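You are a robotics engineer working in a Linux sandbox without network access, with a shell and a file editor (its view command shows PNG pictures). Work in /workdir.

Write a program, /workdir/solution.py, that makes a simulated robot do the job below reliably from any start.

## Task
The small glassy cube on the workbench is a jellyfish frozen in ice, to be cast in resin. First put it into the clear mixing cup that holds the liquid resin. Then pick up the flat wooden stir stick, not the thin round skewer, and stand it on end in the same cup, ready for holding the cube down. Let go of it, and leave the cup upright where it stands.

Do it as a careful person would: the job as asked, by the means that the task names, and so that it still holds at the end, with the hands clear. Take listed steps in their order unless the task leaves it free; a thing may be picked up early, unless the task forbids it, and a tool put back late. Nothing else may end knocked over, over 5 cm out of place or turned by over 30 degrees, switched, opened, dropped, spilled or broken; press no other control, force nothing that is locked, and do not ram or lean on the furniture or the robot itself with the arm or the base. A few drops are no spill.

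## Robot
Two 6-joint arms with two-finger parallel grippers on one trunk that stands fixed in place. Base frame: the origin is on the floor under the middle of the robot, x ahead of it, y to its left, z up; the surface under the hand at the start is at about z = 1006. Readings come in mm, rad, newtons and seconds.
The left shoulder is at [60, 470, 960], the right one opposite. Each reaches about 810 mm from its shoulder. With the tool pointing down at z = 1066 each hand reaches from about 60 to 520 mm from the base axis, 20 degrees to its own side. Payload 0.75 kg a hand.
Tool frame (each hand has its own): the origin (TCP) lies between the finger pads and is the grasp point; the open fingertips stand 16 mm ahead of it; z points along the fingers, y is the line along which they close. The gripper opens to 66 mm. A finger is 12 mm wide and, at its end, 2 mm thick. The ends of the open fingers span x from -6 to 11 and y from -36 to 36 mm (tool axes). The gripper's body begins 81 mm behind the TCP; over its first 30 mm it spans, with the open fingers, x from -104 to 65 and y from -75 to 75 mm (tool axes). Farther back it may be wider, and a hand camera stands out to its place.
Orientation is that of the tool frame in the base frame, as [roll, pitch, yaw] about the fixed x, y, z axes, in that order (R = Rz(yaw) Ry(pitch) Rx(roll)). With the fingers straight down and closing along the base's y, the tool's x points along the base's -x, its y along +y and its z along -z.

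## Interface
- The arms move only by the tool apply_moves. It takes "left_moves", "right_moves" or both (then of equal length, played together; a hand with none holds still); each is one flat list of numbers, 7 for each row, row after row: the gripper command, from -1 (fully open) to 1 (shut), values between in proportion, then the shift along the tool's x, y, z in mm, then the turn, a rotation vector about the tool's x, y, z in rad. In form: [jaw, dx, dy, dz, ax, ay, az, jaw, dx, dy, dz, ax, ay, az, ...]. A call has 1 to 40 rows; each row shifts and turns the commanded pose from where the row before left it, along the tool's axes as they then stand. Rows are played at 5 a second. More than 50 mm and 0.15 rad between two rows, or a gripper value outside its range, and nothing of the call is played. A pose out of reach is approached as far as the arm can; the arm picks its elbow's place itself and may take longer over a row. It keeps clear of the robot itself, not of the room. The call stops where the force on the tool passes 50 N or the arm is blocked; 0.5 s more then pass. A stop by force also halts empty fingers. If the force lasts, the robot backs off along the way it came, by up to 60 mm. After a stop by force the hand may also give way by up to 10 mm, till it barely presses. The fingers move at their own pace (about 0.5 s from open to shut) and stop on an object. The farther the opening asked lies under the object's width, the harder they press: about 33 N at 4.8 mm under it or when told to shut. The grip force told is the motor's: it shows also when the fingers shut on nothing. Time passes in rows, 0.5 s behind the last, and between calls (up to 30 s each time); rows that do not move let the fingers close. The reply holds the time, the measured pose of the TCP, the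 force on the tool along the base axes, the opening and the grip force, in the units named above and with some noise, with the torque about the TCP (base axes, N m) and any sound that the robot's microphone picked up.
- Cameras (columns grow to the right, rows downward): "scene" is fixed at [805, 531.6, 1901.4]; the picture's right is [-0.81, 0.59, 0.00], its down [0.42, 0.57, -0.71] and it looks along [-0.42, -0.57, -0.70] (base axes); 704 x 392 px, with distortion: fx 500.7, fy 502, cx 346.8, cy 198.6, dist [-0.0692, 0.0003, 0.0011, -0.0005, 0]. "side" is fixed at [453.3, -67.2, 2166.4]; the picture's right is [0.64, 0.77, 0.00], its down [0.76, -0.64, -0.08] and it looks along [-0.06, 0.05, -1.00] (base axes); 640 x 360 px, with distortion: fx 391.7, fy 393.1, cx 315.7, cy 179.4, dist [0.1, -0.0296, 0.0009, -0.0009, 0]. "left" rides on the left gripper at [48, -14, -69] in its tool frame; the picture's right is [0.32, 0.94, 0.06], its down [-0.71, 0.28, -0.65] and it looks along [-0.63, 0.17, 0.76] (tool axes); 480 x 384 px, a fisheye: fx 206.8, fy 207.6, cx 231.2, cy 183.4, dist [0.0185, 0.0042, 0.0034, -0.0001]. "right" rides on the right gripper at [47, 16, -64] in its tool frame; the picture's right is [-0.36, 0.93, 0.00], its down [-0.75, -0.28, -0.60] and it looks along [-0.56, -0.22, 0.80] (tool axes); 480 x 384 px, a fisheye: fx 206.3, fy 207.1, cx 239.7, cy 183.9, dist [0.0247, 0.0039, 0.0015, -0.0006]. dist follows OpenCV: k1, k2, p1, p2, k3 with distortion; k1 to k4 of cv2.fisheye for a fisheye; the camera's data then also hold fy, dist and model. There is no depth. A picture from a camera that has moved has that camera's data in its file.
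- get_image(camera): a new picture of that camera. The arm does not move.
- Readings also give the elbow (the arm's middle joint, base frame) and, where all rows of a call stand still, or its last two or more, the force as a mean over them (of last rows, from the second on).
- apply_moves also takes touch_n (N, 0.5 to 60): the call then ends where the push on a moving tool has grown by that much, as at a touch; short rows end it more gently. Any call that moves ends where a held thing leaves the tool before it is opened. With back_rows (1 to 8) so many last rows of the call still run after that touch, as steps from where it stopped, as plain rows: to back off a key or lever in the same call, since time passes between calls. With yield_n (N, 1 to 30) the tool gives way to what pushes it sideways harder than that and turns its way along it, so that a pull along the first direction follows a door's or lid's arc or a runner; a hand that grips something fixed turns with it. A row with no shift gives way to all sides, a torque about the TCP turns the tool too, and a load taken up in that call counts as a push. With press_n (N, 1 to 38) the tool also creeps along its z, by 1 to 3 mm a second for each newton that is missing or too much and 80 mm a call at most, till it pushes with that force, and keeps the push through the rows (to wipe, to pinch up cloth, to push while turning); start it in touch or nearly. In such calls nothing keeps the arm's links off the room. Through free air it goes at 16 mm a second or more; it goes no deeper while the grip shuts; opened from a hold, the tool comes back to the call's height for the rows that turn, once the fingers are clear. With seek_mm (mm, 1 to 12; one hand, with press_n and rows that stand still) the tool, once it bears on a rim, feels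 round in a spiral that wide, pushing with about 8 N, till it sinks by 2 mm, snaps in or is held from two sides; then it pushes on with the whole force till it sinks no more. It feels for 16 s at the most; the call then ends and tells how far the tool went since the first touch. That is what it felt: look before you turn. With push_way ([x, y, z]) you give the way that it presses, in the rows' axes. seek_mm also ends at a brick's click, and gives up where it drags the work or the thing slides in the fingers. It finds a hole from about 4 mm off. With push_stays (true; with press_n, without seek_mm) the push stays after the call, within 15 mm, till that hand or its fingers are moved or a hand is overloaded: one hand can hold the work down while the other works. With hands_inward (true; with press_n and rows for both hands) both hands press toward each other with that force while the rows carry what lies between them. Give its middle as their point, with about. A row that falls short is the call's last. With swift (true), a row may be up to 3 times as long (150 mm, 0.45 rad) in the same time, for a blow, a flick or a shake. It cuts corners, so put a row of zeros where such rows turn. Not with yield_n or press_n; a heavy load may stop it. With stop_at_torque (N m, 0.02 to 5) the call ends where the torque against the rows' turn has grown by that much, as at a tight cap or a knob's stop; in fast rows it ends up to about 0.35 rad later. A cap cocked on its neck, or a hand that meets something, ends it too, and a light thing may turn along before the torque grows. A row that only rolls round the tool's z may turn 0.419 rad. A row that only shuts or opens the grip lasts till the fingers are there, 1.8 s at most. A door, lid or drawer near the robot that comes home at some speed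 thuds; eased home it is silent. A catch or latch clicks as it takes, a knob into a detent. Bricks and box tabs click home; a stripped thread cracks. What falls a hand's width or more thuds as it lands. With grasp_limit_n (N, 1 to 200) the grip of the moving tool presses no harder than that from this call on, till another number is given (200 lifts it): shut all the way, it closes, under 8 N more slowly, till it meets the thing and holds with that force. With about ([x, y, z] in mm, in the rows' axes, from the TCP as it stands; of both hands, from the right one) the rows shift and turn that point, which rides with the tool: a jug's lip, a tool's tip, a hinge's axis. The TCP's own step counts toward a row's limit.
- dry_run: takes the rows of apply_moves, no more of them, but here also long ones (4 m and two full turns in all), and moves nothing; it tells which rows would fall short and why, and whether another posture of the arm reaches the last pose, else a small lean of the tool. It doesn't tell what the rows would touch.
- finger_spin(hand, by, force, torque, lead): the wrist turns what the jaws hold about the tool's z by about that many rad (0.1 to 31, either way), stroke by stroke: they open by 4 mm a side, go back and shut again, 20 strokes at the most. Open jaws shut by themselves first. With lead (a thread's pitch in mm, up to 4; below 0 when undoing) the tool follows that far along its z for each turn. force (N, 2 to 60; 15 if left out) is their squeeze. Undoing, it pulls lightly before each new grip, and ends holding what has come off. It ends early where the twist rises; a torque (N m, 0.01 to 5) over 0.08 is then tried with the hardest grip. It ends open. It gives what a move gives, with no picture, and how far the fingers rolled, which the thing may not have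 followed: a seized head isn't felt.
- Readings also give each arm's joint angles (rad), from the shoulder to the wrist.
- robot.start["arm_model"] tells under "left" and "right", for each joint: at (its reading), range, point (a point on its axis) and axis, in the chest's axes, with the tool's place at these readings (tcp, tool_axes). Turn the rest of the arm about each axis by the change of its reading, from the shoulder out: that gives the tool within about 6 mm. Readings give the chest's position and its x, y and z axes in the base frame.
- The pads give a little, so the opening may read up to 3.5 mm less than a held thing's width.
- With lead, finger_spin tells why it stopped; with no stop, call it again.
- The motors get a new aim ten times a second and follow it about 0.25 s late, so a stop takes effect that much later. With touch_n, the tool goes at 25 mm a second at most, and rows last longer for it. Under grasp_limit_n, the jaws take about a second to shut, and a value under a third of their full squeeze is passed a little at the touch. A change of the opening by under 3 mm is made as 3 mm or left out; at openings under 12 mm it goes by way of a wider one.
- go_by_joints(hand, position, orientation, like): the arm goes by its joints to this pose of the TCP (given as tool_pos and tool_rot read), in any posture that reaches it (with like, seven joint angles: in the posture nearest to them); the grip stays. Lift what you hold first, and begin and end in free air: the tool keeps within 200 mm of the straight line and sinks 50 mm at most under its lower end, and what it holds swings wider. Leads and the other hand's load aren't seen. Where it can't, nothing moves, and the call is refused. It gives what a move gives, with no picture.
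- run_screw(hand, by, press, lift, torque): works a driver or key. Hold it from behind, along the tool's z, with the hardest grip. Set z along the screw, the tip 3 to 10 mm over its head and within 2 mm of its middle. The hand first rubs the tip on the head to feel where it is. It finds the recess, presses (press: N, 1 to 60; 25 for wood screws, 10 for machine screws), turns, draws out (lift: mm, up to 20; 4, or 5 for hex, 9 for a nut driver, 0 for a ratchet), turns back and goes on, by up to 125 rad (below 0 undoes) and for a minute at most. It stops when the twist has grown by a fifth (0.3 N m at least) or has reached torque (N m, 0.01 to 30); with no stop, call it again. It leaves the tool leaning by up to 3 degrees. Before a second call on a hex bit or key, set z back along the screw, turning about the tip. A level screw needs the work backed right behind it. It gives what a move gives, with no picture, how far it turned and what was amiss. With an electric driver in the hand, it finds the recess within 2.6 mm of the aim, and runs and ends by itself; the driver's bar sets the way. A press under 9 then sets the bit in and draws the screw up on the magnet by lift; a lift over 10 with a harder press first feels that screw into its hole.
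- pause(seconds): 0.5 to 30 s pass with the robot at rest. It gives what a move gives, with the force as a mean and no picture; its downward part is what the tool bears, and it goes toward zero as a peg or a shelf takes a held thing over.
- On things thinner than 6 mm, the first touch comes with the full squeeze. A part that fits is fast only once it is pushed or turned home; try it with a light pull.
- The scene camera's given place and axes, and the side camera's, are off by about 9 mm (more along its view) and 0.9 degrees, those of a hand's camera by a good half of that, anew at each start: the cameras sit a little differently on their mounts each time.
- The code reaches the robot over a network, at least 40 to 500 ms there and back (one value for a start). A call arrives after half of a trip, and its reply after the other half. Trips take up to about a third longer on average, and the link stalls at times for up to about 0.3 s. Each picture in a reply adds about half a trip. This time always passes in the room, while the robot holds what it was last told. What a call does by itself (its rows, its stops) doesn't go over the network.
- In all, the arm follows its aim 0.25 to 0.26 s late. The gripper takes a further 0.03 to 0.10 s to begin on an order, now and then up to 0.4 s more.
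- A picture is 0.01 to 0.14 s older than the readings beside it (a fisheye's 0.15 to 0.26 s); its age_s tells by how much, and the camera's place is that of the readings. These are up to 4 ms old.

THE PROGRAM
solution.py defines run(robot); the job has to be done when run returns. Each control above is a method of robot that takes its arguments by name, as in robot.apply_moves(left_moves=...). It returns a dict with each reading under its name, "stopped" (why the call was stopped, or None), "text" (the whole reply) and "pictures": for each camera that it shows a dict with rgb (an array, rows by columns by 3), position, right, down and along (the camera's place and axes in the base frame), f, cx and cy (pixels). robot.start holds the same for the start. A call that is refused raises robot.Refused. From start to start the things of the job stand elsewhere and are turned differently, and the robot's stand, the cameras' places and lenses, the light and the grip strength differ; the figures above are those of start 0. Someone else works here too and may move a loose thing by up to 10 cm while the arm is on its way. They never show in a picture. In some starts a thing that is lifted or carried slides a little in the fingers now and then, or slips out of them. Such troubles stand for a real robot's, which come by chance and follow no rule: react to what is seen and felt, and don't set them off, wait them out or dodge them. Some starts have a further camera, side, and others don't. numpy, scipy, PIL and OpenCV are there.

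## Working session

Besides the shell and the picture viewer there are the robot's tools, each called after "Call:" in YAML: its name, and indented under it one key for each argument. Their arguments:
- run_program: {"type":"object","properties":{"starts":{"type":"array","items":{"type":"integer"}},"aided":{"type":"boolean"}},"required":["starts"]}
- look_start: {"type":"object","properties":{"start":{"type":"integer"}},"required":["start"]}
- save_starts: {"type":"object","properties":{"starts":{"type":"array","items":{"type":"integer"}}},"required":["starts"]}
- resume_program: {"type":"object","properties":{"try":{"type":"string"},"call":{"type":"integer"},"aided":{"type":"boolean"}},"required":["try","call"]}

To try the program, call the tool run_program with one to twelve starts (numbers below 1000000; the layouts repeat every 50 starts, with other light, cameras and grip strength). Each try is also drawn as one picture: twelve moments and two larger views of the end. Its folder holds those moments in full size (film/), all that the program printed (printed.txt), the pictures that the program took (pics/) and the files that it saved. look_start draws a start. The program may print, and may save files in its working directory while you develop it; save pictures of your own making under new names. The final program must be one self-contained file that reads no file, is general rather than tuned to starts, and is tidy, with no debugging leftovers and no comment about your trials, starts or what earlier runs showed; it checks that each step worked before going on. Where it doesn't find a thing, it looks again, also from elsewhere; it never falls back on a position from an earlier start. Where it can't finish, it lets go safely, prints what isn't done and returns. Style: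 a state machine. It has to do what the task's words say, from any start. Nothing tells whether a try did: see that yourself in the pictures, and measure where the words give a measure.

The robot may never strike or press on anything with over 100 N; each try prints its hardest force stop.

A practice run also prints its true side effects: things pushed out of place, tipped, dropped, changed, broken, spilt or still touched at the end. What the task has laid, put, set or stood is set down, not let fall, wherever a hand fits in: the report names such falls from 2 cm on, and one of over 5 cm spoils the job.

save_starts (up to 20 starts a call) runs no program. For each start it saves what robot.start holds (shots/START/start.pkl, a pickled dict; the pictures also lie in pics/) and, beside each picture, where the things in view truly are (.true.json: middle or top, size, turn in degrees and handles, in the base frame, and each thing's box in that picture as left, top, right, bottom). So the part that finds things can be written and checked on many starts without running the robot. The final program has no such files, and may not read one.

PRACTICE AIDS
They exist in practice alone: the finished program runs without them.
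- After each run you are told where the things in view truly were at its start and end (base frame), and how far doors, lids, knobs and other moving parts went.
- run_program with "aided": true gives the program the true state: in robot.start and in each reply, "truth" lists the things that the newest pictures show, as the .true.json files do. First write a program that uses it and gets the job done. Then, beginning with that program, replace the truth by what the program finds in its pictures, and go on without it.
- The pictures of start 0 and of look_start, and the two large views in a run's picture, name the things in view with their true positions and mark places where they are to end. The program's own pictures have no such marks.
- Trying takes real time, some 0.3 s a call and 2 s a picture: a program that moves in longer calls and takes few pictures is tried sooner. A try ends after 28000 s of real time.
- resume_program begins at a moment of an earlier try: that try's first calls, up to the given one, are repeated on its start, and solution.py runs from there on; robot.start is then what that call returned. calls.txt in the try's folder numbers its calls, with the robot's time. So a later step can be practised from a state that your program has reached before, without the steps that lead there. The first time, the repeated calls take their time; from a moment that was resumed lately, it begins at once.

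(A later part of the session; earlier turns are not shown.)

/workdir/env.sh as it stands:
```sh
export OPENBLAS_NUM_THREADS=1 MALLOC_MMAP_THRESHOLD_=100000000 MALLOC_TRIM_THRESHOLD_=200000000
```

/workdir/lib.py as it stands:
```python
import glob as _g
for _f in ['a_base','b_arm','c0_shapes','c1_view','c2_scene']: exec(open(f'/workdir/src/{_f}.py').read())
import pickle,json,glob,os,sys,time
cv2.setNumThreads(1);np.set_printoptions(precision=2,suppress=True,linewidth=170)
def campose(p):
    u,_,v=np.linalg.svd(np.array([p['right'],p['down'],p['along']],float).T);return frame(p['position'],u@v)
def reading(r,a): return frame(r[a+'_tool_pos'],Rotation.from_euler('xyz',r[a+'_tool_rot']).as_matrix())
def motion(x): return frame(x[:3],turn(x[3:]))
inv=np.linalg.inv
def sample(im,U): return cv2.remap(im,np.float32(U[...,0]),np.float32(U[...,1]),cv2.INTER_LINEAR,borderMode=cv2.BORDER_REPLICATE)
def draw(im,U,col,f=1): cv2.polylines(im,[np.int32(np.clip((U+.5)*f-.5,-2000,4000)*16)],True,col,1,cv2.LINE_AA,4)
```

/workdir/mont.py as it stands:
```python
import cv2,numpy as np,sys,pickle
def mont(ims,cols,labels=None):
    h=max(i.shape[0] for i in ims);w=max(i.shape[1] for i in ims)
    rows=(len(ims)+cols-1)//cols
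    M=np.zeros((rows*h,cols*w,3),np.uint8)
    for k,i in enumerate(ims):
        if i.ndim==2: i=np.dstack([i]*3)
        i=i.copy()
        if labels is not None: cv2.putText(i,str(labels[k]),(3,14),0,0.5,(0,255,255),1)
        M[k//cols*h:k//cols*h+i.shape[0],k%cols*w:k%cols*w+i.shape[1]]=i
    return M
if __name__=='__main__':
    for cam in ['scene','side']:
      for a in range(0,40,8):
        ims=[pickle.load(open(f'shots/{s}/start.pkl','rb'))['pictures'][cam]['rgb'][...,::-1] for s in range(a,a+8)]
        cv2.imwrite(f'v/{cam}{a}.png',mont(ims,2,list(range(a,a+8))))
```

```bash
cd /workdir && cat src/c1_view.py src/t_log.py build.py; ls runs/030_start274; cat runs/030_start274/out.txt | tail -40
```

```text
# ---------------------------------------------------------------- pictures

class Lens:
    """A camera's model. Points are in the camera's frame: right, down, along."""

    def __init__(self, picture):
        self.focal = np.array([picture["f"], picture.get("fy", picture["f"])])
        self.centre = np.array([picture["cx"], picture["cy"]])
        self.distortion = picture.get("dist", np.zeros(5))
        self.fisheye = picture.get("model") == "fisheye"
        self.extent = np.array(picture["rgb"].shape[1::-1])

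    def project(self, points):
        if self.fisheye:
            radius = np.hypot(points[:, 0], points[:, 1]) + 1e-9
            angle = np.arctan2(radius, points[:, 2])
            gain = np.polyval([*self.distortion[::-1], 1], np.minimum(angle, 1.5) ** 2)
            return points[:, :2] * (angle * gain / radius)[:, None] * self.focal + self.centre
        k1, k2, p1, p2, k3 = self.distortion
        flat = np.clip(points[:, :2] / np.maximum(points[:, 2:], 1), -5, 5)
        square = np.minimum((flat ** 2).sum(1), 1.5)
        gain = np.polyval([k3, k2, k1, 1], square) + 2 * flat @ [p2, p1]
        return (flat * gain[:, None] + np.outer(square, [p2, p1])) * self.focal + self.centre

    def outline(self, points, spacing=3.0):
        """Weights that mix a convex body's corners into points all round its silhouette."""
        rays, nearness = unit(points), 1 / np.linalg.norm(points, axis=1)
        axis = unit(rays.mean(0))
        for _ in range(12):
            widest = rays[np.argmin(rays @ axis)]
            if widest @ axis > 0.15:
                break
            axis = unit(axis + 0.15 * widest)
        right = unit(np.array([axis[2], 0, -axis[0]]))
        flat = rays @ np.c_[right, np.cross(axis, right)] / np.maximum(rays @ axis, 0.02)[:, None]
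        hull = cv2.convexHull(np.float32(100 * flat), returnPoints=False).ravel()
        hull = np.r_[hull, hull[0]]
        marks = np.r_[0, np.cumsum(np.linalg.norm(np.diff(rays[hull], axis=0), axis=1))]
        count = int(np.clip(marks[-1] * self.focal[0] / spacing, 16, 160))
        along = np.interp((np.arange(count) + 0.5) / count * marks[-1], marks, np.arange(len(hull)))
        weights = np.zeros((count, len(points)))
        weights[np.arange(count), hull[along.astype(int)]] = 1 - along % 1
        weights[np.arange(count), hull[along.astype(int) + 1]] += along % 1
        return weights * nearness / (weights @ nearness)[:, None]


def outward_normals(pixels):
    tangents = np.roll(pixels, -1, 0) - np.roll(pixels, 1, 0)
    return unit(tangents[:, ::-1] * [1, -1])


def differ(first, second):
    """Whether two grey pictures differ by more than their grain."""
    change = first - second
    usual, large = np.percentile(np.abs(change - np.median(change)), [50, 99.5])
    return large > 6 * usual + 0.7


class Segmenter:
    """A small U-Net. For each channel it gives a mask at half the picture's resolution.

    The things' masks are whole silhouettes, grown by MARGIN; "mouth" is the cup's opening;
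    "hidden" is the robot and the fisheye's black border; "low" and "tall" are the
    footprints of other things, FOOTPRINT_HEIGHT above the bench.
    """

    CHANNELS = ("cube", "stick", "cup", "mouth", "tin", "hidden", "low", "tall")
    WIDTHS = (32, 32, 48, 48, 48)
    MARGIN = 1.0   # px
    FOOTPRINT_HEIGHT = 15.0

    def __init__(self):
        widths = self.WIDTHS
        chain = [12, *np.repeat(widths, 2), *widths[-3::-1], widths[0], len(self.CHANNELS)]
        data, self.layers = io.BytesIO(zlib.decompress(base64.b64decode(WEIGHTS))), []
        for inputs, outputs in zip(chain, chain[1:]):
            scale, bias = np.frombuffer(data.read(8 * outputs), "<f4").reshape(2, outputs)
            kernel = np.frombuffer(data.read(9 * inputs * outputs), np.int8).reshape(3, 3, inputs, outputs)
            self.layers.append((kernel * scale, bias))

    def masks(self, rgb):
        layers = iter(self.layers)

        def convolve(x, least=0):
            kernel, bias = next(layers)
            padded = np.pad(x, ((1, 1), (1, 1), (0, 0)))
            return np.maximum(bias + sum(padded[i:i + len(x), j:j + x.shape[1]] @ kernel[i, j]
                                         for i, j in np.ndindex(3, 3)), least)

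        def resize(x, factor):
            return cv2.resize(x, None, fx=factor, fy=factor)

        rows, columns, _ = rgb.shape
        x = np.pad(rgb, ((0, -rows % 32), (0, -columns % 32), (0, 0)))
        x = np.float32(1.5 * np.log(x / max(np.percentile(rgb[::4, ::4], 80), 20) + 0.2))
        x, skips = np.dstack([x[i::2, j::2] for i, j in np.ndindex(2, 2)]), []
        for _ in self.WIDTHS:
            x = convolve(resize(x, 0.5) if skips else x)
            x = x + convolve(x)
            skips.append(x)
        for skip in skips[-2::-1]:
            x = convolve(resize(x, 2) + skip)
        chances = 1 / (1 + np.exp(-convolve(x, least=-20)[:rows // 2, :columns // 2]))
        return dict(zip(self.CHANNELS, cv2.split(chances)))


class View:
    """What the network sees in one picture. Positions in it are full-size pixels."""

    def __init__(self, camera, picture, masks):
        self.camera, self.lens, self.masks = camera, Lens(picture), masks
        self.pose = camera_pose(picture)
        masks["clear"] = np.float32(ndimage.binary_erosion(masks["hidden"] < 0.4, iterations=2))

    def read(self, channel, pixels):
        """A mask's values at a two-dimensional array of positions."""
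        return cv2.remap(self.masks[channel], np.float32(pixels / 2 - 0.25), None, cv2.INTER_LINEAR)

    def has(self, channel):
        return (self.masks[channel] * self.masks["clear"]).max() > 0.5

    def shows(self, channel, pixels):
        return self.read(channel, pixels) * self.read("clear", pixels)

    def filled(self, outline, border=0):
        corners = (outline + 0.2 * outward_normals(outline)) / 2 - 0.25 + border
        canvas = np.zeros(np.add(self.masks["clear"].shape, 2 * border), np.float32)
        return cv2.fillPoly(canvas, [np.int32(np.round(16 * corners))], 1.0, shift=4)

    def compare(self, channel, outline):
        """The share of a silhouette that is in clear view, and how well the mask overlaps that part."""
        expected = self.filled(outline) * self.masks["clear"]
        seen = self.masks[channel] * self.masks["clear"] * cv2.dilate(expected, np.ones((21, 21)))
        share = min(4 * expected.sum() / max(cv2.contourArea(np.float32(outline)), 60), 1.0)
        return share, np.minimum(expected, seen).sum() / max(np.maximum(expected, seen).sum(), 10)

    def best_shift(self, channel, outline, covariance, reach=24):
        """The shift that lays a silhouette on its mask, given how uncertain its position is."""
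        gain = np.pad((2 * self.masks[channel] - 0.8) * self.masks["clear"], 2 * reach)
        template = self.filled(outline, reach)
        x, y, width, height = cv2.boundingRect(np.uint8(template))
        if width == 0:
            return np.zeros(2)
        score = cv2.matchTemplate(gain[y:y + height + 2 * reach, x:x + width + 2 * reach],
                                  template[y:y + height, x:x + width], cv2.TM_CCORR).ravel()
        shifts = 2.0 * np.mgrid[-reach:reach + 1, -reach:reach + 1][::-1].reshape(2, -1).T
        oddness = (shifts @ np.linalg.inv(covariance + 4 * np.eye(2)) * shifts).sum(1)
        return shifts[np.argmax(score / max(score.max(), 10) - 0.02 * oddness)]

    def edges(self, channel, outline, normals, reach):
        """How far along each normal the mask's nearest edge lies (inf if none), and its steepness."""
        steps = np.arange(-reach, reach + 1.0)
        rays = outline[:, None] + (steps[:, None] + Segmenter.MARGIN) * normals[:, None]
        profile = self.read(channel, rays)
        drop = np.maximum(-np.diff(profile), 1e-3)
        crossed = (profile[:, :-1] >= 0.5) & (profile[:, 1:] < 0.5)
        if channel != "hidden":
            clear = self.read("clear", rays) > 0.9
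            crossed &= clear[:, 1:] & clear[:, [reach]]
        offsets = np.where(crossed, steps[:-1] + (profile[:, :-1] - 0.5) / drop, np.inf)
        nearest = np.arange(len(outline)), np.abs(offsets).argmin(1)
        return offsets[nearest], drop[nearest]




# ================= development wrapper (not in the final build)
import pickle,sys,time,traceback
LOG=[];np.set_printoptions(precision=1,suppress=True,linewidth=200)
class Rec:
    def __init__(s,robot):
        s.r=robot;s.start=dict(robot.start);s.Refused=robot.Refused;s.last=robot.start;s.tag='start';s.n=0
        for c,p in robot.start['pictures'].items(): s.note(c,p,robot.start.get('truth'))
        M=OPT.get('move');s.move=M and list(M[np.random.default_rng().integers(len(M))]);D=OPT.get('drop');g=np.random.default_rng();s.drop=D and[*D[g.integers(len(D))],g.random()]
        if np.random.default_rng().random()<OPT.get('noside',0): s.start['pictures']={c:p for c,p in s.start['pictures'].items() if c!='side'}
    def note(s,c,p,truth):
        p=dict(p);p['jpg']=cv2.imencode('.jpg',p.pop('rgb'),[cv2.IMWRITE_JPEG_QUALITY,98,cv2.IMWRITE_JPEG_SAMPLING_FACTOR,cv2.IMWRITE_JPEG_SAMPLING_FACTOR_444])[1]
        LOG.append(dict(cam=c,tag=s.tag,call=s.n,pic=p,truth=truth,read={k:v for k,v in s.last.items() if k not in('pictures','truth','text','arm_model')}))
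    def __getattr__(s,n):
        def f(**k):
            if s.drop and n=='apply_moves' and s.tag==s.drop[1] and s.job.thing==s.drop[0] and s.job.arm.jaw>.9:
                s.drop[2]-=1
                if s.drop[2]<0:
                    key=s.job.arm.name+'_moves';R=np.reshape(k[key],(-1,7));i=int(len(R)*s.drop[3]);J=1-2*(s.job.arm.opening+9)/66
                    k[key]=[float(v) for v in np.vstack([R[:i],[[J,0,0,0,0,0,0]]*3,R[i:]]).ravel()];print('INJECTED drop',s.drop,s.n);s.drop=None
            s.n+=1;r=getattr(s.r,n)(**k)
            if 't' in r: s.last=r
            if n=='get_image' and s.tag!='watch': s.note(k['camera'],r['pictures'][k['camera']],r.get('truth'))
            extra=[l for l in r['text'].split('\n') if not l.startswith(('left_','right_','t:','chest','taken','stops so')) and 'joints allow' not in l]
            if n=='apply_moves' and s.tag in OPT.get('spy',()):
                s.n+=1;a=s.job.arm.name;q=s.r.get_image(camera=a);s.note(a,q['pictures'][a],q['truth']);T={t['name']:t for t in q['truth']};print('     spy',s.n,r[a+'_gripper_width'],[(N[-5:],*map(int,T[N]['centre']),int(T[N]['yaw']),T[N]['tilt'],int(T[N]['foot_top_z'][0])) for N in(TRUE[s.job.thing],'mixing cup' if s.tag in('insert','retreat') else 'stick tin') if N in T])
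            if extra: print('  >',s.n,extra)
            return r
        return f
TRUE={'cube':'jellyfish ice cube','cup':'mixing cup','stick':'stir stick','tin':'stick tin'}
def wrap(cls,name,after):
    f=getattr(cls,name)
    def g(s,*a,**k): r=f(s,*a,**k);after(s,r,*a,**k);return r
    setattr(cls,name,g)
VERD=[]
wrap(Scene,'jump',lambda s,r,v,n,e:r and e>0 and VERD.append((n,'M')));wrap(Scene,'discover',lambda s,r,v,n:VERD.append((n,'D')))
wrap(Scene,'follow',lambda s,r,V,n:VERD.append((n,'+-'[not r]+(''.join(str(int(9.99*b)) if a>.2 else '.' for a,b in(v.compare(n,s.silhouette(v,n)) for v in V)) if s.place[n] not in(None,'cup') else ''))))
wrap(Scene,'votes_in_cup',lambda s,r,v,n:print('    in cup',n,round(float(r),2),'bench',round(float(s.blob(v,n,s.clutter.grid).votes),2)))
def looked(j,shown,cams,watched):
    S=j.scene;T={t['name']:t for l in LOG[-len(cams):] for t in l['truth'] or []};o=[]
    for n in TRUE:
        v=''.join(r for m,r in VERD if m==n)
        if not v: continue
        o.append(f'{n}:{v}')
        if S.place[n] not in(None,'cup') and n in shown and TRUE[n] in T: o[-1]+=str(S.pose(n)[:3,3]-T[TRUE[n]]['centre'])
        if S.place[n] in j.arms: h=S.held(n);o[-1]+=f' held{h[:3,3]} pitch {np.degrees(np.arctan(h[2,0]/h[0,0])) if n=="stick" else np.degrees(np.arctan(h[0,2]/h[2,2])):.0f}'
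    print('    look',j.robot.n,len(LOG)-1,' '.join(o));VERD.clear()
    LOG[-1]['est']=dict(bench=S.bench,place=dict(S.place),pose={n:S.pose(n) for n in TRUE if S.place[n] not in(None,'cup')},size={n:S.size(n) for n in TRUE},hand={a:S.hand(a) for a in j.arms},cam={c:S.filter[c+' camera'] for c in j.cameras},room={k:np.packbits(v<0) for k,v in S.clutter.room.items()})
wrap(Job,'look',looked)
deg=lambda T:round(float(np.degrees(np.arccos(-T[2,2]))))
wrap(Planner,'choose_grasp',lambda s,g,n,like=None:print('    grasp',g and(g.arm.name,round(g.cost),'tilt',deg(g.pose),g.pose[:3,3],'changed',like and round(separation(like.pose,g.pose),1).item(),'tip',transform(np.linalg.solve(g.pose,g.arm.pose),FINGERTIP)-FINGERTIP,'skew',round(57*float(np.cross(g.pose[:3,1],g.arm.pose[:3,1])[2]),1))))
wrap(Planner,'step_up',lambda s,r,a,p:separation(r[0],a.pose)>1 and print('    sidestep',(r[0]-a.pose)[:3,3],57*a.pose[:3,:3]@turn_between(a.pose,r[0]),'gap',round(s.gap(transform(shifted(a.pose,6*UP),p)),1),round(s.gap(transform(shifted(r[0],6*UP),p)),1)))
wrap(Job,'plan_delivery',lambda s,d:print('    delivery',d and(round(d.cost),[deg(p) for p in d.poses],'off',round(separation(s.arm.pose,d.poses[0])))))
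wrap(Arm,'touch_down',lambda s,r,p:print('    touched',(s.pose-p)[:3,3],round(s.support,1)))
wrap(Arm,'shut',lambda s,r:print('    shut',s.opening,round(s.support,1)))
def closed(s,r,p,step=10):
    if s.robot.tag in OPT.get('miss',()):
        A=turn(heading_of(p[:3,3]-s.shoulder)*UP);print('    miss (out,left,up)',(s.pose-p)[:3,3]@A,57*(p[:3,:3]@turn_between(p,s.pose))@A,'lag',(s.aim-s.reading)[:3,3]@A,1e3*(s.inverse(s.aim)[0]-s.joints),round(s.support))
wrap(Arm,'close_in',closed)
_look=Job.look
def look(j,cams,watched):
    m=j.robot.move;S=j.scene
    if m and j.robot.tag==m[2] and j.to_do and j.thing==m[1] and S.place[m[0]]=='bench':
        m[3]-=1
        if m[3]<0:
            g=np.random.default_rng();d=np.r_[g.uniform(30,100)*level(g.uniform(0,7)),g.normal(0,.3)*UP];r=_look(j,cams,watched);S.filter[m[0]]+=d;print('INJECTED belief shift',m,d);j.robot.move=None;return r
    return _look(j,cams,watched)
Job.look=look
_differ=differ
def differ(a,b):
    c=a-b;u,l=np.percentile(np.abs(c-np.median(c)),[50,99.5]);print(f' {l:.1f}/{u:.2f}',end='!'*int(_differ(a,b)));return _differ(a,b)
def staged(name):
    f=getattr(Job,name)
    def g(j): j.robot.tag=name;j.robot.job=j;print(name.upper(),j.robot.n,'t',j.robot.last['t'],'cpu',round(time.process_time(),1));return f(j)
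    setattr(Job,name,g)
for _s in State:
    if _s is not State.END: staged(_s.name.lower())
def run(robot):
    out=sys.stdout;sys.stdout=open('out.txt','w')
    try:
        Job(Rec(robot)).run()
        if OPT.get('watch'):
            L=[{t['name']:t for t in robot.get_image(camera='side' if 'side' in robot.start['pictures'] else 'scene')['truth']} for i in range(OPT['watch'])];u=[t for l in LOG for t in l['truth'] if t['name']=='mixing cup'][-1]
            for n in('cube','stick'):
                Q=[T[TRUE[n]] for T in L if TRUE[n] in T];z=[int(t['centre'][2]+sum(t['foot_top_z'])) for t in Q]
                if Q: print('WATCH',n,''.join(str(min(v-min(z),9)) for v in z),np.subtract(Q[-1]['centre'],u['centre']),'foot',Q[-1]['foot_top_z'][0]-u['foot_top_z'][0],'yaw',Q[0]['yaw'],Q[-1]['yaw'],'tilt',Q[-1]['tilt'])
    except Exception: print('CRASH',traceback.format_exc())
    finally:
        pickle.dump(LOG,open('log.pkl','wb'));sys.stdout.close();sys.stdout=out
        print(''.join(l for l in open('out.txt') if any(k in l for k in('failed','INJECTED','CRASH','one:','Error','nowhere'))),end='')
"""python build.py NET [dev [OPT-dict]] -> solution.py"""
import sys,pickle,zlib,base64,textwrap,numpy as np
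def weights(net):
    P=pickle.load(open(net,'rb'));b=b''
    for W,B in zip(P[::2],P[1::2]):
        s=np.maximum(abs(W).max(0),1e-9)/127;b+=s.astype('<f4').tobytes()+B.astype('<f4').tobytes()+np.round(W/s).astype('i1').tobytes()
    return base64.b64encode(zlib.compress(b,9)).decode()
if __name__=='__main__':
    s=''.join(open(f'src/{f}.py').read() for f in['a_base','b_arm','c0_shapes','c1_view','c2_scene','d_plan','e_job']);w=weights(sys.argv[1])
    s+='\n\n# The network, layer by layer: each output\'s scale and bias (float32), then the kernel (int8).\nWEIGHTS = """\n'+'\n'.join(w[i:i+112] for i in range(0,len(w),112))+'\n"""\n'
    if 'dev' in sys.argv: s+='OPT='+(sys.argv[3] if len(sys.argv)>3 else '{}')+open('src/t_log.py').read()
    open('solution.py','w').write(s);compile(s,'solution.py','exec');print(len(s))
calls.txt
film
film.png
log.pkl
out.txt
pics
printed.txt
solution.py
    look 79 35 cup:-. stick:M+9[-1.7 -1.6  4.4] tin:+9[-1.1 -0.7  3. ]
    grasp ('right', 62, 'tilt', 11, array([ 406.2, -212.2,  937.2]), 'changed', 44.8, 'tip', array([ -67.8,    0.4, -155. ]), 'skew', 0.1)
    look 82 36 cup:+.[-0.6 -1.8  2.1] stick:+9[-1.5  0.6  3.6] tin:+9[-0.5 -0.6  2.2]
    grasp ('right', 65, 'tilt', 25, array([ 396.3, -344.8,  937.2]), 'changed', 446.3, 'tip', array([-146. ,   -2.3,   -2.8]), 'skew', -0.0)
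CHOOSE 82 t 105.1 cpu 12.1
    grasp ('right', 35, 'tilt', 25, array([ 396.3, -344.8,  937.2]), 'changed', None, 'tip', array([-146. ,   -2.3,   -2.8]), 'skew', -0.0)
APPROACH 82 t 105.1 cpu 12.3
    sidestep [ -1.1 -15.    0. ] [0. 0. 0.] gap 6.0 17.2
    look 89 37 cup:+8[-0.7 -2.1  2.4] stick:+8[-1.2 -0.4  3.7] tin:+9[-0.4 -1.2  2.4]
    grasp ('right', 34, 'tilt', 25, array([ 396.2, -345.9,  937.4]), 'changed', 1.7, 'tip', array([ -68.5,   -2.6, -138.2]), 'skew', 0.2)
    look 92 38 cup:+8[-0.5 -1.8  1.9] stick:+9[-0.7 -0.6  3.2] tin:+9[-0.2 -1.7  2. ]
    grasp ('right', 38, 'tilt', 25, array([ 397.1, -341.1,  936.9]), 'changed', 4.9, 'tip', array([-27.9,   0. , -72.2]), 'skew', 0.1)
    look 96 39 cup:+8[-0.8 -2.4  1.9] stick:+9[-0.6 -0.5  3. ] tin:+9[ 0.4 -1.5  1.7]
    grasp ('right', 37, 'tilt', 25, array([ 397.1, -340.9,  936.7]), 'changed', 0.4, 'tip', array([-12. ,   0. , -24.7]), 'skew', -0.0)
GRIP 96 t 125.8 cpu 13.4
    touched [-0.7  0.9 -1.7] 3.3
    look 107 40 cup:+8[-0.9 -3.3  1.7] stick:+9[-0.4 -0.4  2.6] tin:+.[ 0.6 -1.5  1.3]
    grasp ('right', 38, 'tilt', 25, array([ 397.3, -340.9,  936.3]), 'changed', 0.5, 'tip', array([-0.6,  0.9,  1.3]), 'skew', 0.2)
    shut 22.1 2.4
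LIFT 112 t 142.0 cpu 13.8
    sidestep [ 5.  -0.4  0. ] [-0.  -0.  -2.3] gap 3.0 5.6
    sidestep [  3.3 -15.5   0. ] [-0.   0.  -2.3] gap 6.9 17.6
    look 124 43 cup:+98.[-0.3 -2.3  1.1] stick:+649[-0.4 -2.9  0.5] held[-53.   -0.   42.6] pitch -26 tin:+879[-0.2 -2.   0.9]
    delivery (13, [70, 70, 70, 70, 70, 70], 'off', 536)
CARRY 124 t 153.0 cpu 14.4
    look 129 46 cup:+989[-0.5 -2.6  0.9] stick:+359[-0.4 -3.1  3.1] held[-52.8   0.4  43.4] pitch -26 tin:+879[-0.4 -1.8  0.9]
    delivery (11, [69, 69, 69, 69, 69, 69], 'off', 165)
    look 135 49 cup:+989[-0.5 -2.6  0.5] stick:+149[-0.9 -4.7  1.5] held[-52.5   0.4  44.5] pitch -27 tin:+87.[-0.4 -1.5  0.6]
    delivery (7, [69, 69, 69, 69, 69, 69], 'off', 3)
INSERT 135 t 166.2 cpu 15.5
RETREAT 151 t 189.7 cpu 15.6
WATCH 154 t 198.5 cpu 15.6
 2.4/0.61 2.4/0.60 2.4/0.57 2.4/0.62 2.5/0.60 2.4/0.60VERIFY 168 t 215.9 cpu 15.7
    in cup cube 1.24 bench 0.77
    in cup stick 2.65 bench 2.01
    look 172 52 cube:D+ cup:+989[ 0.1 -3.   0.5] stick:D+ tin:+879[ 0.1 -1.9  0.5]
CHOOSE 172 t 217.1 cpu 16.1
WITHDRAW 172 t 217.1 cpu 16.1
Done: put the cube into the cup
Done: stand the stir stick in the cup
```

```bash
cd /workdir && grep -v "grasp (" runs/030_start274/out.txt | head -50 | cut -c1-200; echo; grep -h "in cup cube" runs/02[3-9]*/out.txt runs/030*/out.txt | awk '{printf "%s/%s ", $4,$6}'; echo; echo; grep -h "in cup stick" runs/02[3-9]*/out.txt runs/030*/out.txt | awk '{printf "%s/%s ", $4,$6}'; cat vnet.py
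```

```text
SURVEY 0 t 0.0 cpu 0.3
WITHDRAW 0 t 0.0 cpu 0.3
    look 8 6 cube:D+.87[-1.  -2.3  6. ] cup:D+989[-1.9 -2.8  4.5] stick:D- tin:D+879[-2.1 -0.5  4.4]
CHOOSE 8 t 12.3 cpu 1.4
APPROACH 8 t 12.3 cpu 2.3
    look 13 7 cube:-. cup:-. tin:-.
    look 17 10 cube:+88.[-1.3 -2.8  6.9] cup:+78.[-1.6 -3.   5.2] stick:D- tin:+68.
    look 20 11 cube:+9[-1.2 -2.5  5.6] cup:-. tin:-.
    look 24 12 cube:+9[-1.  -3.   4.4] cup:-. tin:-.
GRIP 24 t 34.1 cpu 5.9
    look 29 13 cube:+9[-0.8 -3.4  3.7] cup:-. tin:-.
    shut 47.2 -0.3
LIFT 34 t 49.0 cpu 7.0
    look 40 16 cube:+829[-2.1 -1.7  2.8] held[11.6  0.8 18.9] pitch 41 cup:+78.[-2.3 -2.7  3.6] stick:D- tin:+68.
    delivery (24, [7, 7], 'off', 338)
CARRY 40 t 54.9 cpu 7.8
    look 45 19 cube:+408[-2.8 -1.   2.7] held[11.7  0.5 18.6] pitch 42 cup:+886[-3.1 -2.7  4.9] stick:D- tin:+879[-3.6  0.   5. ]
    delivery (24, [7, 7], 'off', 97)
INJECTED drop ['cube', 'carry', -1, 0.2226665632262521] 45
  > 46 ['heard: thud, thud']
CARRY failed: the cube is not in the fingers
RECOVER 46 t 63.4 cpu 8.6
SURVEY 48 t 65.5 cpu 8.6
WITHDRAW 48 t 65.5 cpu 8.6
    in cup cube 0.92 bench 0.57
    look 54 22 cube:D+ cup:+989[-3.3 -4.6  4.1] stick:D- tin:+879[-2.8 -1.6  4.2]
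CHOOSE 54 t 71.6 cpu 9.2
SURVEY 54 t 71.6 cpu 9.2
WITHDRAW 54 t 71.6 cpu 9.2
    look 58 25 cup:+989[-2.9 -4.2  4. ] stick:D- tin:+879[-2.8 -1.7  4.1]
SEARCH 58 t 73.5 cpu 9.6
    look 63 28 cup:+989[-2.4 -3.8  3.5] stick:D- tin:+878[-2.4 -0.8  3.6]
    look 69 31 cup:+898[-2.2 -3.4  4.2] stick:D- tin:+89.[-2.2 -1.4  4.3]
    look 74 34 cup:+998[-1.9 -2.9  3.6] stick:D+434[ -4.2 -42.6   5.2] tin:+89.[-2.  -1.4  3.7]
CHOOSE 74 t 89.5 cpu 11.2
APPROACH 74 t 89.5 cpu 11.4
    look 79 35 cup:-. stick:M+9[-1.7 -1.6  4.4] tin:+9[-1.1 -0.7  3. ]
    look 82 36 cup:+.[-0.6 -1.8  2.1] stick:+9[-1.5  0.6  3.6] tin:+9[-0.5 -0.6  2.2]
CHOOSE 82 t 105.1 cpu 12.1
APPROACH 82 t 105.1 cpu 12.3
    sidestep [ -1.1 -15.    0. ] [0. 0. 0.] gap 6.0 17.2
    look 89 37 cup:+8[-0.7 -2.1  2.4] stick:+8[-1.2 -0.4  3.7] tin:+9[-0.4 -1.2  2.4]
    look 92 38 cup:+8[-0.5 -1.8  1.9] stick:+9[-0.7 -0.6  3.2] tin:+9[-0.2 -1.7  2. ]
    look 96 39 cup:+8[-0.8 -2.4  1.9] stick:+9[-0.6 -0.5  3. ] tin:+9[ 0.4 -1.5  1.7]
GRIP 96 t 125.8 cpu 13.4
    touched [-0.7  0.9 -1.7] 3.3
    look 107 40 cup:+8[-0.9 -3.3  1.7] stick:+9[-0.4 -0.4  2.6] tin:+.[ 0.6 -1.5  1.3]
    shut 22.1 2.4
LIFT 112 t 142.0 cpu 13.8
    sidestep [ 5.  -0.4  0. ] [-0.  -0.  -2.3] gap 3.0 5.6

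0.05/3.96 3.73/0.99 1.25/3.95 2.36/1.0 0.28/3.98 0.15/3.96 3.55/1.09 0.02/3.83 2.8/1.5 0.06/3.93 3.33/1.01 0.45/2.35 2.48/1.08 0.07/3.97 3.25/1.0 0.38/3.95 3.28/1.3 0.15/3.96 2.38/1.0 0.71/3.97 3.34/0.98 0.42/2.98 3.32/0.78 0.94/3.97 2.09/1.31 0.08/2.84 1.93/0.95 2.26/0.84 0.1/1.96 2.81/0.99 2.54/0.98 0.24/2.98 2.56/0.96 2.32/0.92 0.03/2.98 2.11/0.88 2.41/0.87 0.03/2.98 2.93/1.33 2.64/0.86 0.26/2.97 2.05/1.44 2.32/0.9 0.19/2.94 2.9/0.99 2.71/0.94 1.33/2.94 2.0/0.92 2.32/0.92 0.05/2.28 2.81/0.96 2.06/0.95 0.09/2.59 2.44/0.99 2.05/0.83 0.52/2.96 2.95/1.0 2.59/0.91 0.01/2.99 0.01/2.98 2.89/0.99 2.25/0.74 2.72/0.98 2.59/0.97 2.89/1.0 2.75/0.94 1.8/0.96 2.48/0.91 3.31/1.4 3.52/1.67 2.41/0.96 2.03/0.94 1.97/0.97 2.0/0.93 2.77/0.86 2.76/0.98 2.58/0.98 2.39/0.9 2.6/0.88 2.47/0.88 3.04/0.98 2.89/0.88 3.72/1.52 3.8/0.93 2.81/0.99 2.66/0.94 1.82/0.93 1.96/0.96 3.19/1.57 3.26/0.93 2.1/0.99 1.54/0.91 2.31/1.0 3.14/0.98 2.67/0.99 3.61/0.99 2.82/0.96 2.84/0.97 1.56/0.97 2.82/1.14 2.95/0.98 2.9/0.98 3.66/1.21 2.68/0.93 2.33/0.93 2.88/1.0 3.18/0.88 0.92/0.57 1.24/0.77 0.03/3.96 2.09/1.68 2.91/0.85 3.29/1.15 2.4/0.9 

0.1/3.7 3.71/0.99 0.06/3.81 2.81/0.98 0.04/3.77 3.1/1.0 0.99/1.97 3.11/1.0 0.17/3.75 3.64/0.99 0.49/3.93 3.4/1.07 0.57/3.89 3.38/1.01 0.34/3.89 3.25/0.99 0.03/3.57 2.94/0.99 0.38/3.78 2.98/0.98 0.91/3.06 3.17/1.22 0.12/3.24 3.36/0.98 0.04/2.73 2.71/0.99 0.3/2.95 2.16/0.96 0.05/2.78 1.96/1.0 0.08/2.82 2.16/1.0 0.43/2.95 2.83/0.99 0.04/1.89 0.97/0.24 0.97/0.27 0.89/0.97 0.97/0.38 0.95/0.51 0.95/0.22 0.96/0.41 0.88/0.29 1.04/0.97 0.28/0.3 0.79/0.22 0.14/2.94 2.48/0.98 0.23/2.75 2.06/0.99 0.22/2.93 2.3/0.98 0.16/2.96 2.64/0.98 0.86/1.95 2.73/0.98 0.91/2.83 2.01/1.23 2.26/0.95 2.7/0.99 2.43/0.99 3.67/1.13 2.58/1.28 2.1/1.0 3.21/0.99 2.23/0.98 3.46/0.99 2.85/0.98 3.3/1.11 2.6/1.24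 2.6/1.3 3.68/1.02 1.85/0.79 0.17/3.48 3.0/0.98 0.87/3.59 3.45/1.02 0.06/2.97 2.34/0.97 0.17/1.73 0.3/1.11 0.18/1.69 0.12/1.89 0.17/1.33 0.18/1.44 0.15/1.35 0.18/1.46 0.17/0.8 0.27/1.78 0.15/1.18 0.2/0.74 0.08/0.75 0.06/0.76 0.05/0.73 0.05/0.8 0.2/0.97 0.19/1.07 0.18/1.21 0.19/1.19 2.93/1.0 2.87/0.95 1.05/2.8 0.01/0.75 1.06/1.87 1.07/2.82 0.01/0.73 1.06/1.9 1.07/2.83 0.01/0.76 1.06/1.74 1.06/2.84 3.22/0.99 2.65/2.01 3.49/0.97 3.03/0.99 """python vnet.py NET|lab SRC i,j,k [scale]"""
from relabel import *
from mont import mont
def show(items,P=None,f=.73,cols=4,out='v/a.png'):
    ims=[]
    for r in items:
        p=picture(r);Y=net.predict(P,p['rgb']) if P else (lambda Y,W:Y/255*(W>0))(*labels(r,p));rgb=p['rgb']
        if r['cam'][0]=='s':
            u=Lens(p).project(transform(inv(r['pose']),np.mean([t['pose'][:3,3] for t in r['things'].values()],0)[None]))[0];x=int(np.clip(u[0]-240,0,rgb.shape[1]-480))//2;rgb=rgb[:384,2*x:2*x+480];Y=Y[:192,x:x+240]
        ims.append(overlay(rgb,Y,None,f))
    cv2.imwrite(out,mont(ims,cols,[f"{r['start']}:{r['i']} {r['tag']}" for r in items]))
if __name__=='__main__':
    R=(fitted if sys.argv[1]=='lab' else load)(sys.argv[2]);f=float(sys.argv[4]) if len(sys.argv)>4 else 1
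    show([R[int(i)] for i in sys.argv[3].split(',')],None if sys.argv[1]=='lab' else pickle.load(open(sys.argv[1],'rb')),f,int(3.01/f))
```

```bash
cd /workdir && . ./env.sh
cat recs.py | head -60; python vnet.py nets/r2.pkl runs/030_start274 20,21,22,50,51,52 1
```

```text
"""Round-0 records: one per picture, with poses from truth, boxes and readings."""
from lib import *
NAMES={'cube':'jellyfish ice cube','cup':'mixing cup','stick':'stir stick','tin':'stick tin'}
LAY=pickle.load(open('layouts.pkl','rb'));FIX=pickle.load(open('fixedcams.pkl','rb'));MNT=pickle.load(open('mounts.pkl','rb'))
def enc(rgb): return cv2.imencode('.jpg',rgb,[cv2.IMWRITE_JPEG_QUALITY,98,cv2.IMWRITE_JPEG_SAMPLING_FACTOR,cv2.IMWRITE_JPEG_SAMPLING_FACTOR_444])[1]
def shot_log(s):
    st=pickle.load(open(f'shots/{s}/start.pkl','rb'));T=json.load(open(f'shots/{s}/pics/000_scene.true.json'))['things'];L=[]
    for c in('scene','side','left','right'):
        if c in st['pictures']:
            p=dict(st['pictures'][c]);p['jpg']=enc(p.pop('rgb'));L.append(dict(cam=c,tag='start',pic=p,truth=T,read={k:v for k,v in st.items() if k not in('pictures','text','arm_model')}))
    return L
def records(src,s,L):
    cur=[dict(t) for t in LAY.get(s%50,[])];out=[];held={};place=dict(cube='bench',stick='bench',cup='bench',tin='bench')
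    for i,l in enumerate(L):
        fresh=set()
        for t in l['truth']:
            if 'size' not in t: continue
            c=[(np.linalg.norm(np.subtract(u['centre'],t['centre'])),j) for j,u in enumerate(cur) if u['name']==t['name']]
            if c and(min(c)[0]<70 or t['name'] not in('sanding block','spare mixing cup')): cur[min(c)[1]]=t
            else: cur.append(t)
            fresh.add(t['name'])
        T={t['name']:t for t in cur};r=l['read'];bench=np.mean([t['foot_top_z'][0] for t in cur if t['name'] in('mixing cup','sanding block')]+[T['mixing cup']['centre'][2]-T['mixing cup']['size'][2]/2])
        hands={a:dict(pose=reading(r,a),elbow=np.array(r[a+'_elbow']),shoulder=np.array([60,470*k,0])+r['chest position'],opening=r[a+'_gripper_width'],force=r[a+'_finger_force']) for a,k in(('left',1),('right',-1))}
        things={}
        for n,N in NAMES.items():
            if N not in T: continue
            t=T[N];c=np.array(t['centre']);size=np.array(t['size']);pose=frame(c,turn(np.radians(t['yaw'])*UP))
            if n!='stick': size[:2]=size[:2].mean()
            hold=[a for a,h in hands.items() if h['force']>3 and h['opening']>10 and(h['opening']>32)==(n=='cube') and (place[n]==a or np.linalg.norm(c-h['pose'][:3,3])<130)] if n in('cube','stick') else []
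            if hold: place[n]=hold[0]
            elif n in('cube','stick') and np.hypot(*(c-T['mixing cup']['centre'])[:2])<45 and t['foot_top_z'][1]>bench+55: place[n]='cup'
            elif abs(t['foot_top_z'][0]-bench)<3 and t['foot_top_z'][1]-t['foot_top_z'][0]<size[2]+3 and t['tilt']%180<3: place[n]='bench'
            else: place[n]='odd'
            things[n]=dict(pose=pose,size=size,place=place[n],known=place[n]=='bench',fresh=N in fresh,truth=t)
            if hold and out:
                H=hands[hold[0]]['pose'];c=transform(inv(H),c)
                if n=='stick':
                    d=unit((c-[7,0,15])*[1,0,1]);held[n]=frame(c*[1,0,1],np.array([d,[0,1,0],np.cross(d,[0,1,0])]).T) if N in fresh else held[n]
                elif out[-1]['things'][n]['place']!=place[n]:
                    z=unit(H[2,:3]*[1,0,1]);held[n]=frame(transform(inv(out[-1]['hands'][hold[0]]['pose']),out[-1]['things'][n]['pose'][:3,3])*[1,0,1],np.array([np.cross([0,1,0],z),[0,1,0],z]).T)
                things[n].update(pose=H@held[n],known=True,band=(.06,10) if l['cam'] in hands else(.002,12))
        c=l['cam'];P=campose(l['pic'])
        if c in hands: mount=MNT.get((s,c));pose=P@motion(np.zeros(6) if mount is None else mount);band=(.06,10);own=mount is not None
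        else: x=FIX.get((s,c),np.zeros(6));pose=frame(P[:3,3]+x[:3],turn(x[3:])@P[:3,:3]);band=(0,0) if(s,c) in FIX else(.03,0);own=False
        out.append(dict(src=src,start=s,i=i,cam=c,tag=l['tag'],pic=l['pic'],read=r,pose=pose,band=band,own=own,bench=bench,things=things,hands=hands,clutter=[t for t in cur if t['name'] not in NAMES.values()]))
    return out
def runlog(src): return pickle.load(open(src+'/log.pkl','rb'))
def usable(src):
    if src[5:8]<'009' or src[5:8] in('014','015'): return False
    if src[5:8]<'018': return True
    L=runlog(src);return len(L)>6 and L[0]['read']['t']==0 and L[-1]['truth'] is not None
def sources():
    R=[d[:-8] for d in sorted(glob.glob('runs/*/log.pkl')) if usable(d[:-8])];ran={int(d.split('start')[1]) for d in R}
    return R+[f'shots/{s}' for s in sorted(map(int,os.listdir('shots'))) if s not in ran]
def load(src):
    if src.startswith('shots'): s=int(src[6:]);return records(src,s,shot_log(s))
    s=int(src.split('start')[1]);L=runlog(src)
    if os.path.exists(f'shots/{s}'): L=shot_log(s)+[l for l in L if l['tag']!='start' or 'call' not in l or l['call']>0]
    return records(src,s,L)
def picture(r): return dict(r['pic'],rgb=cv2.imdecode(r['pic']['jpg'],1))
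```

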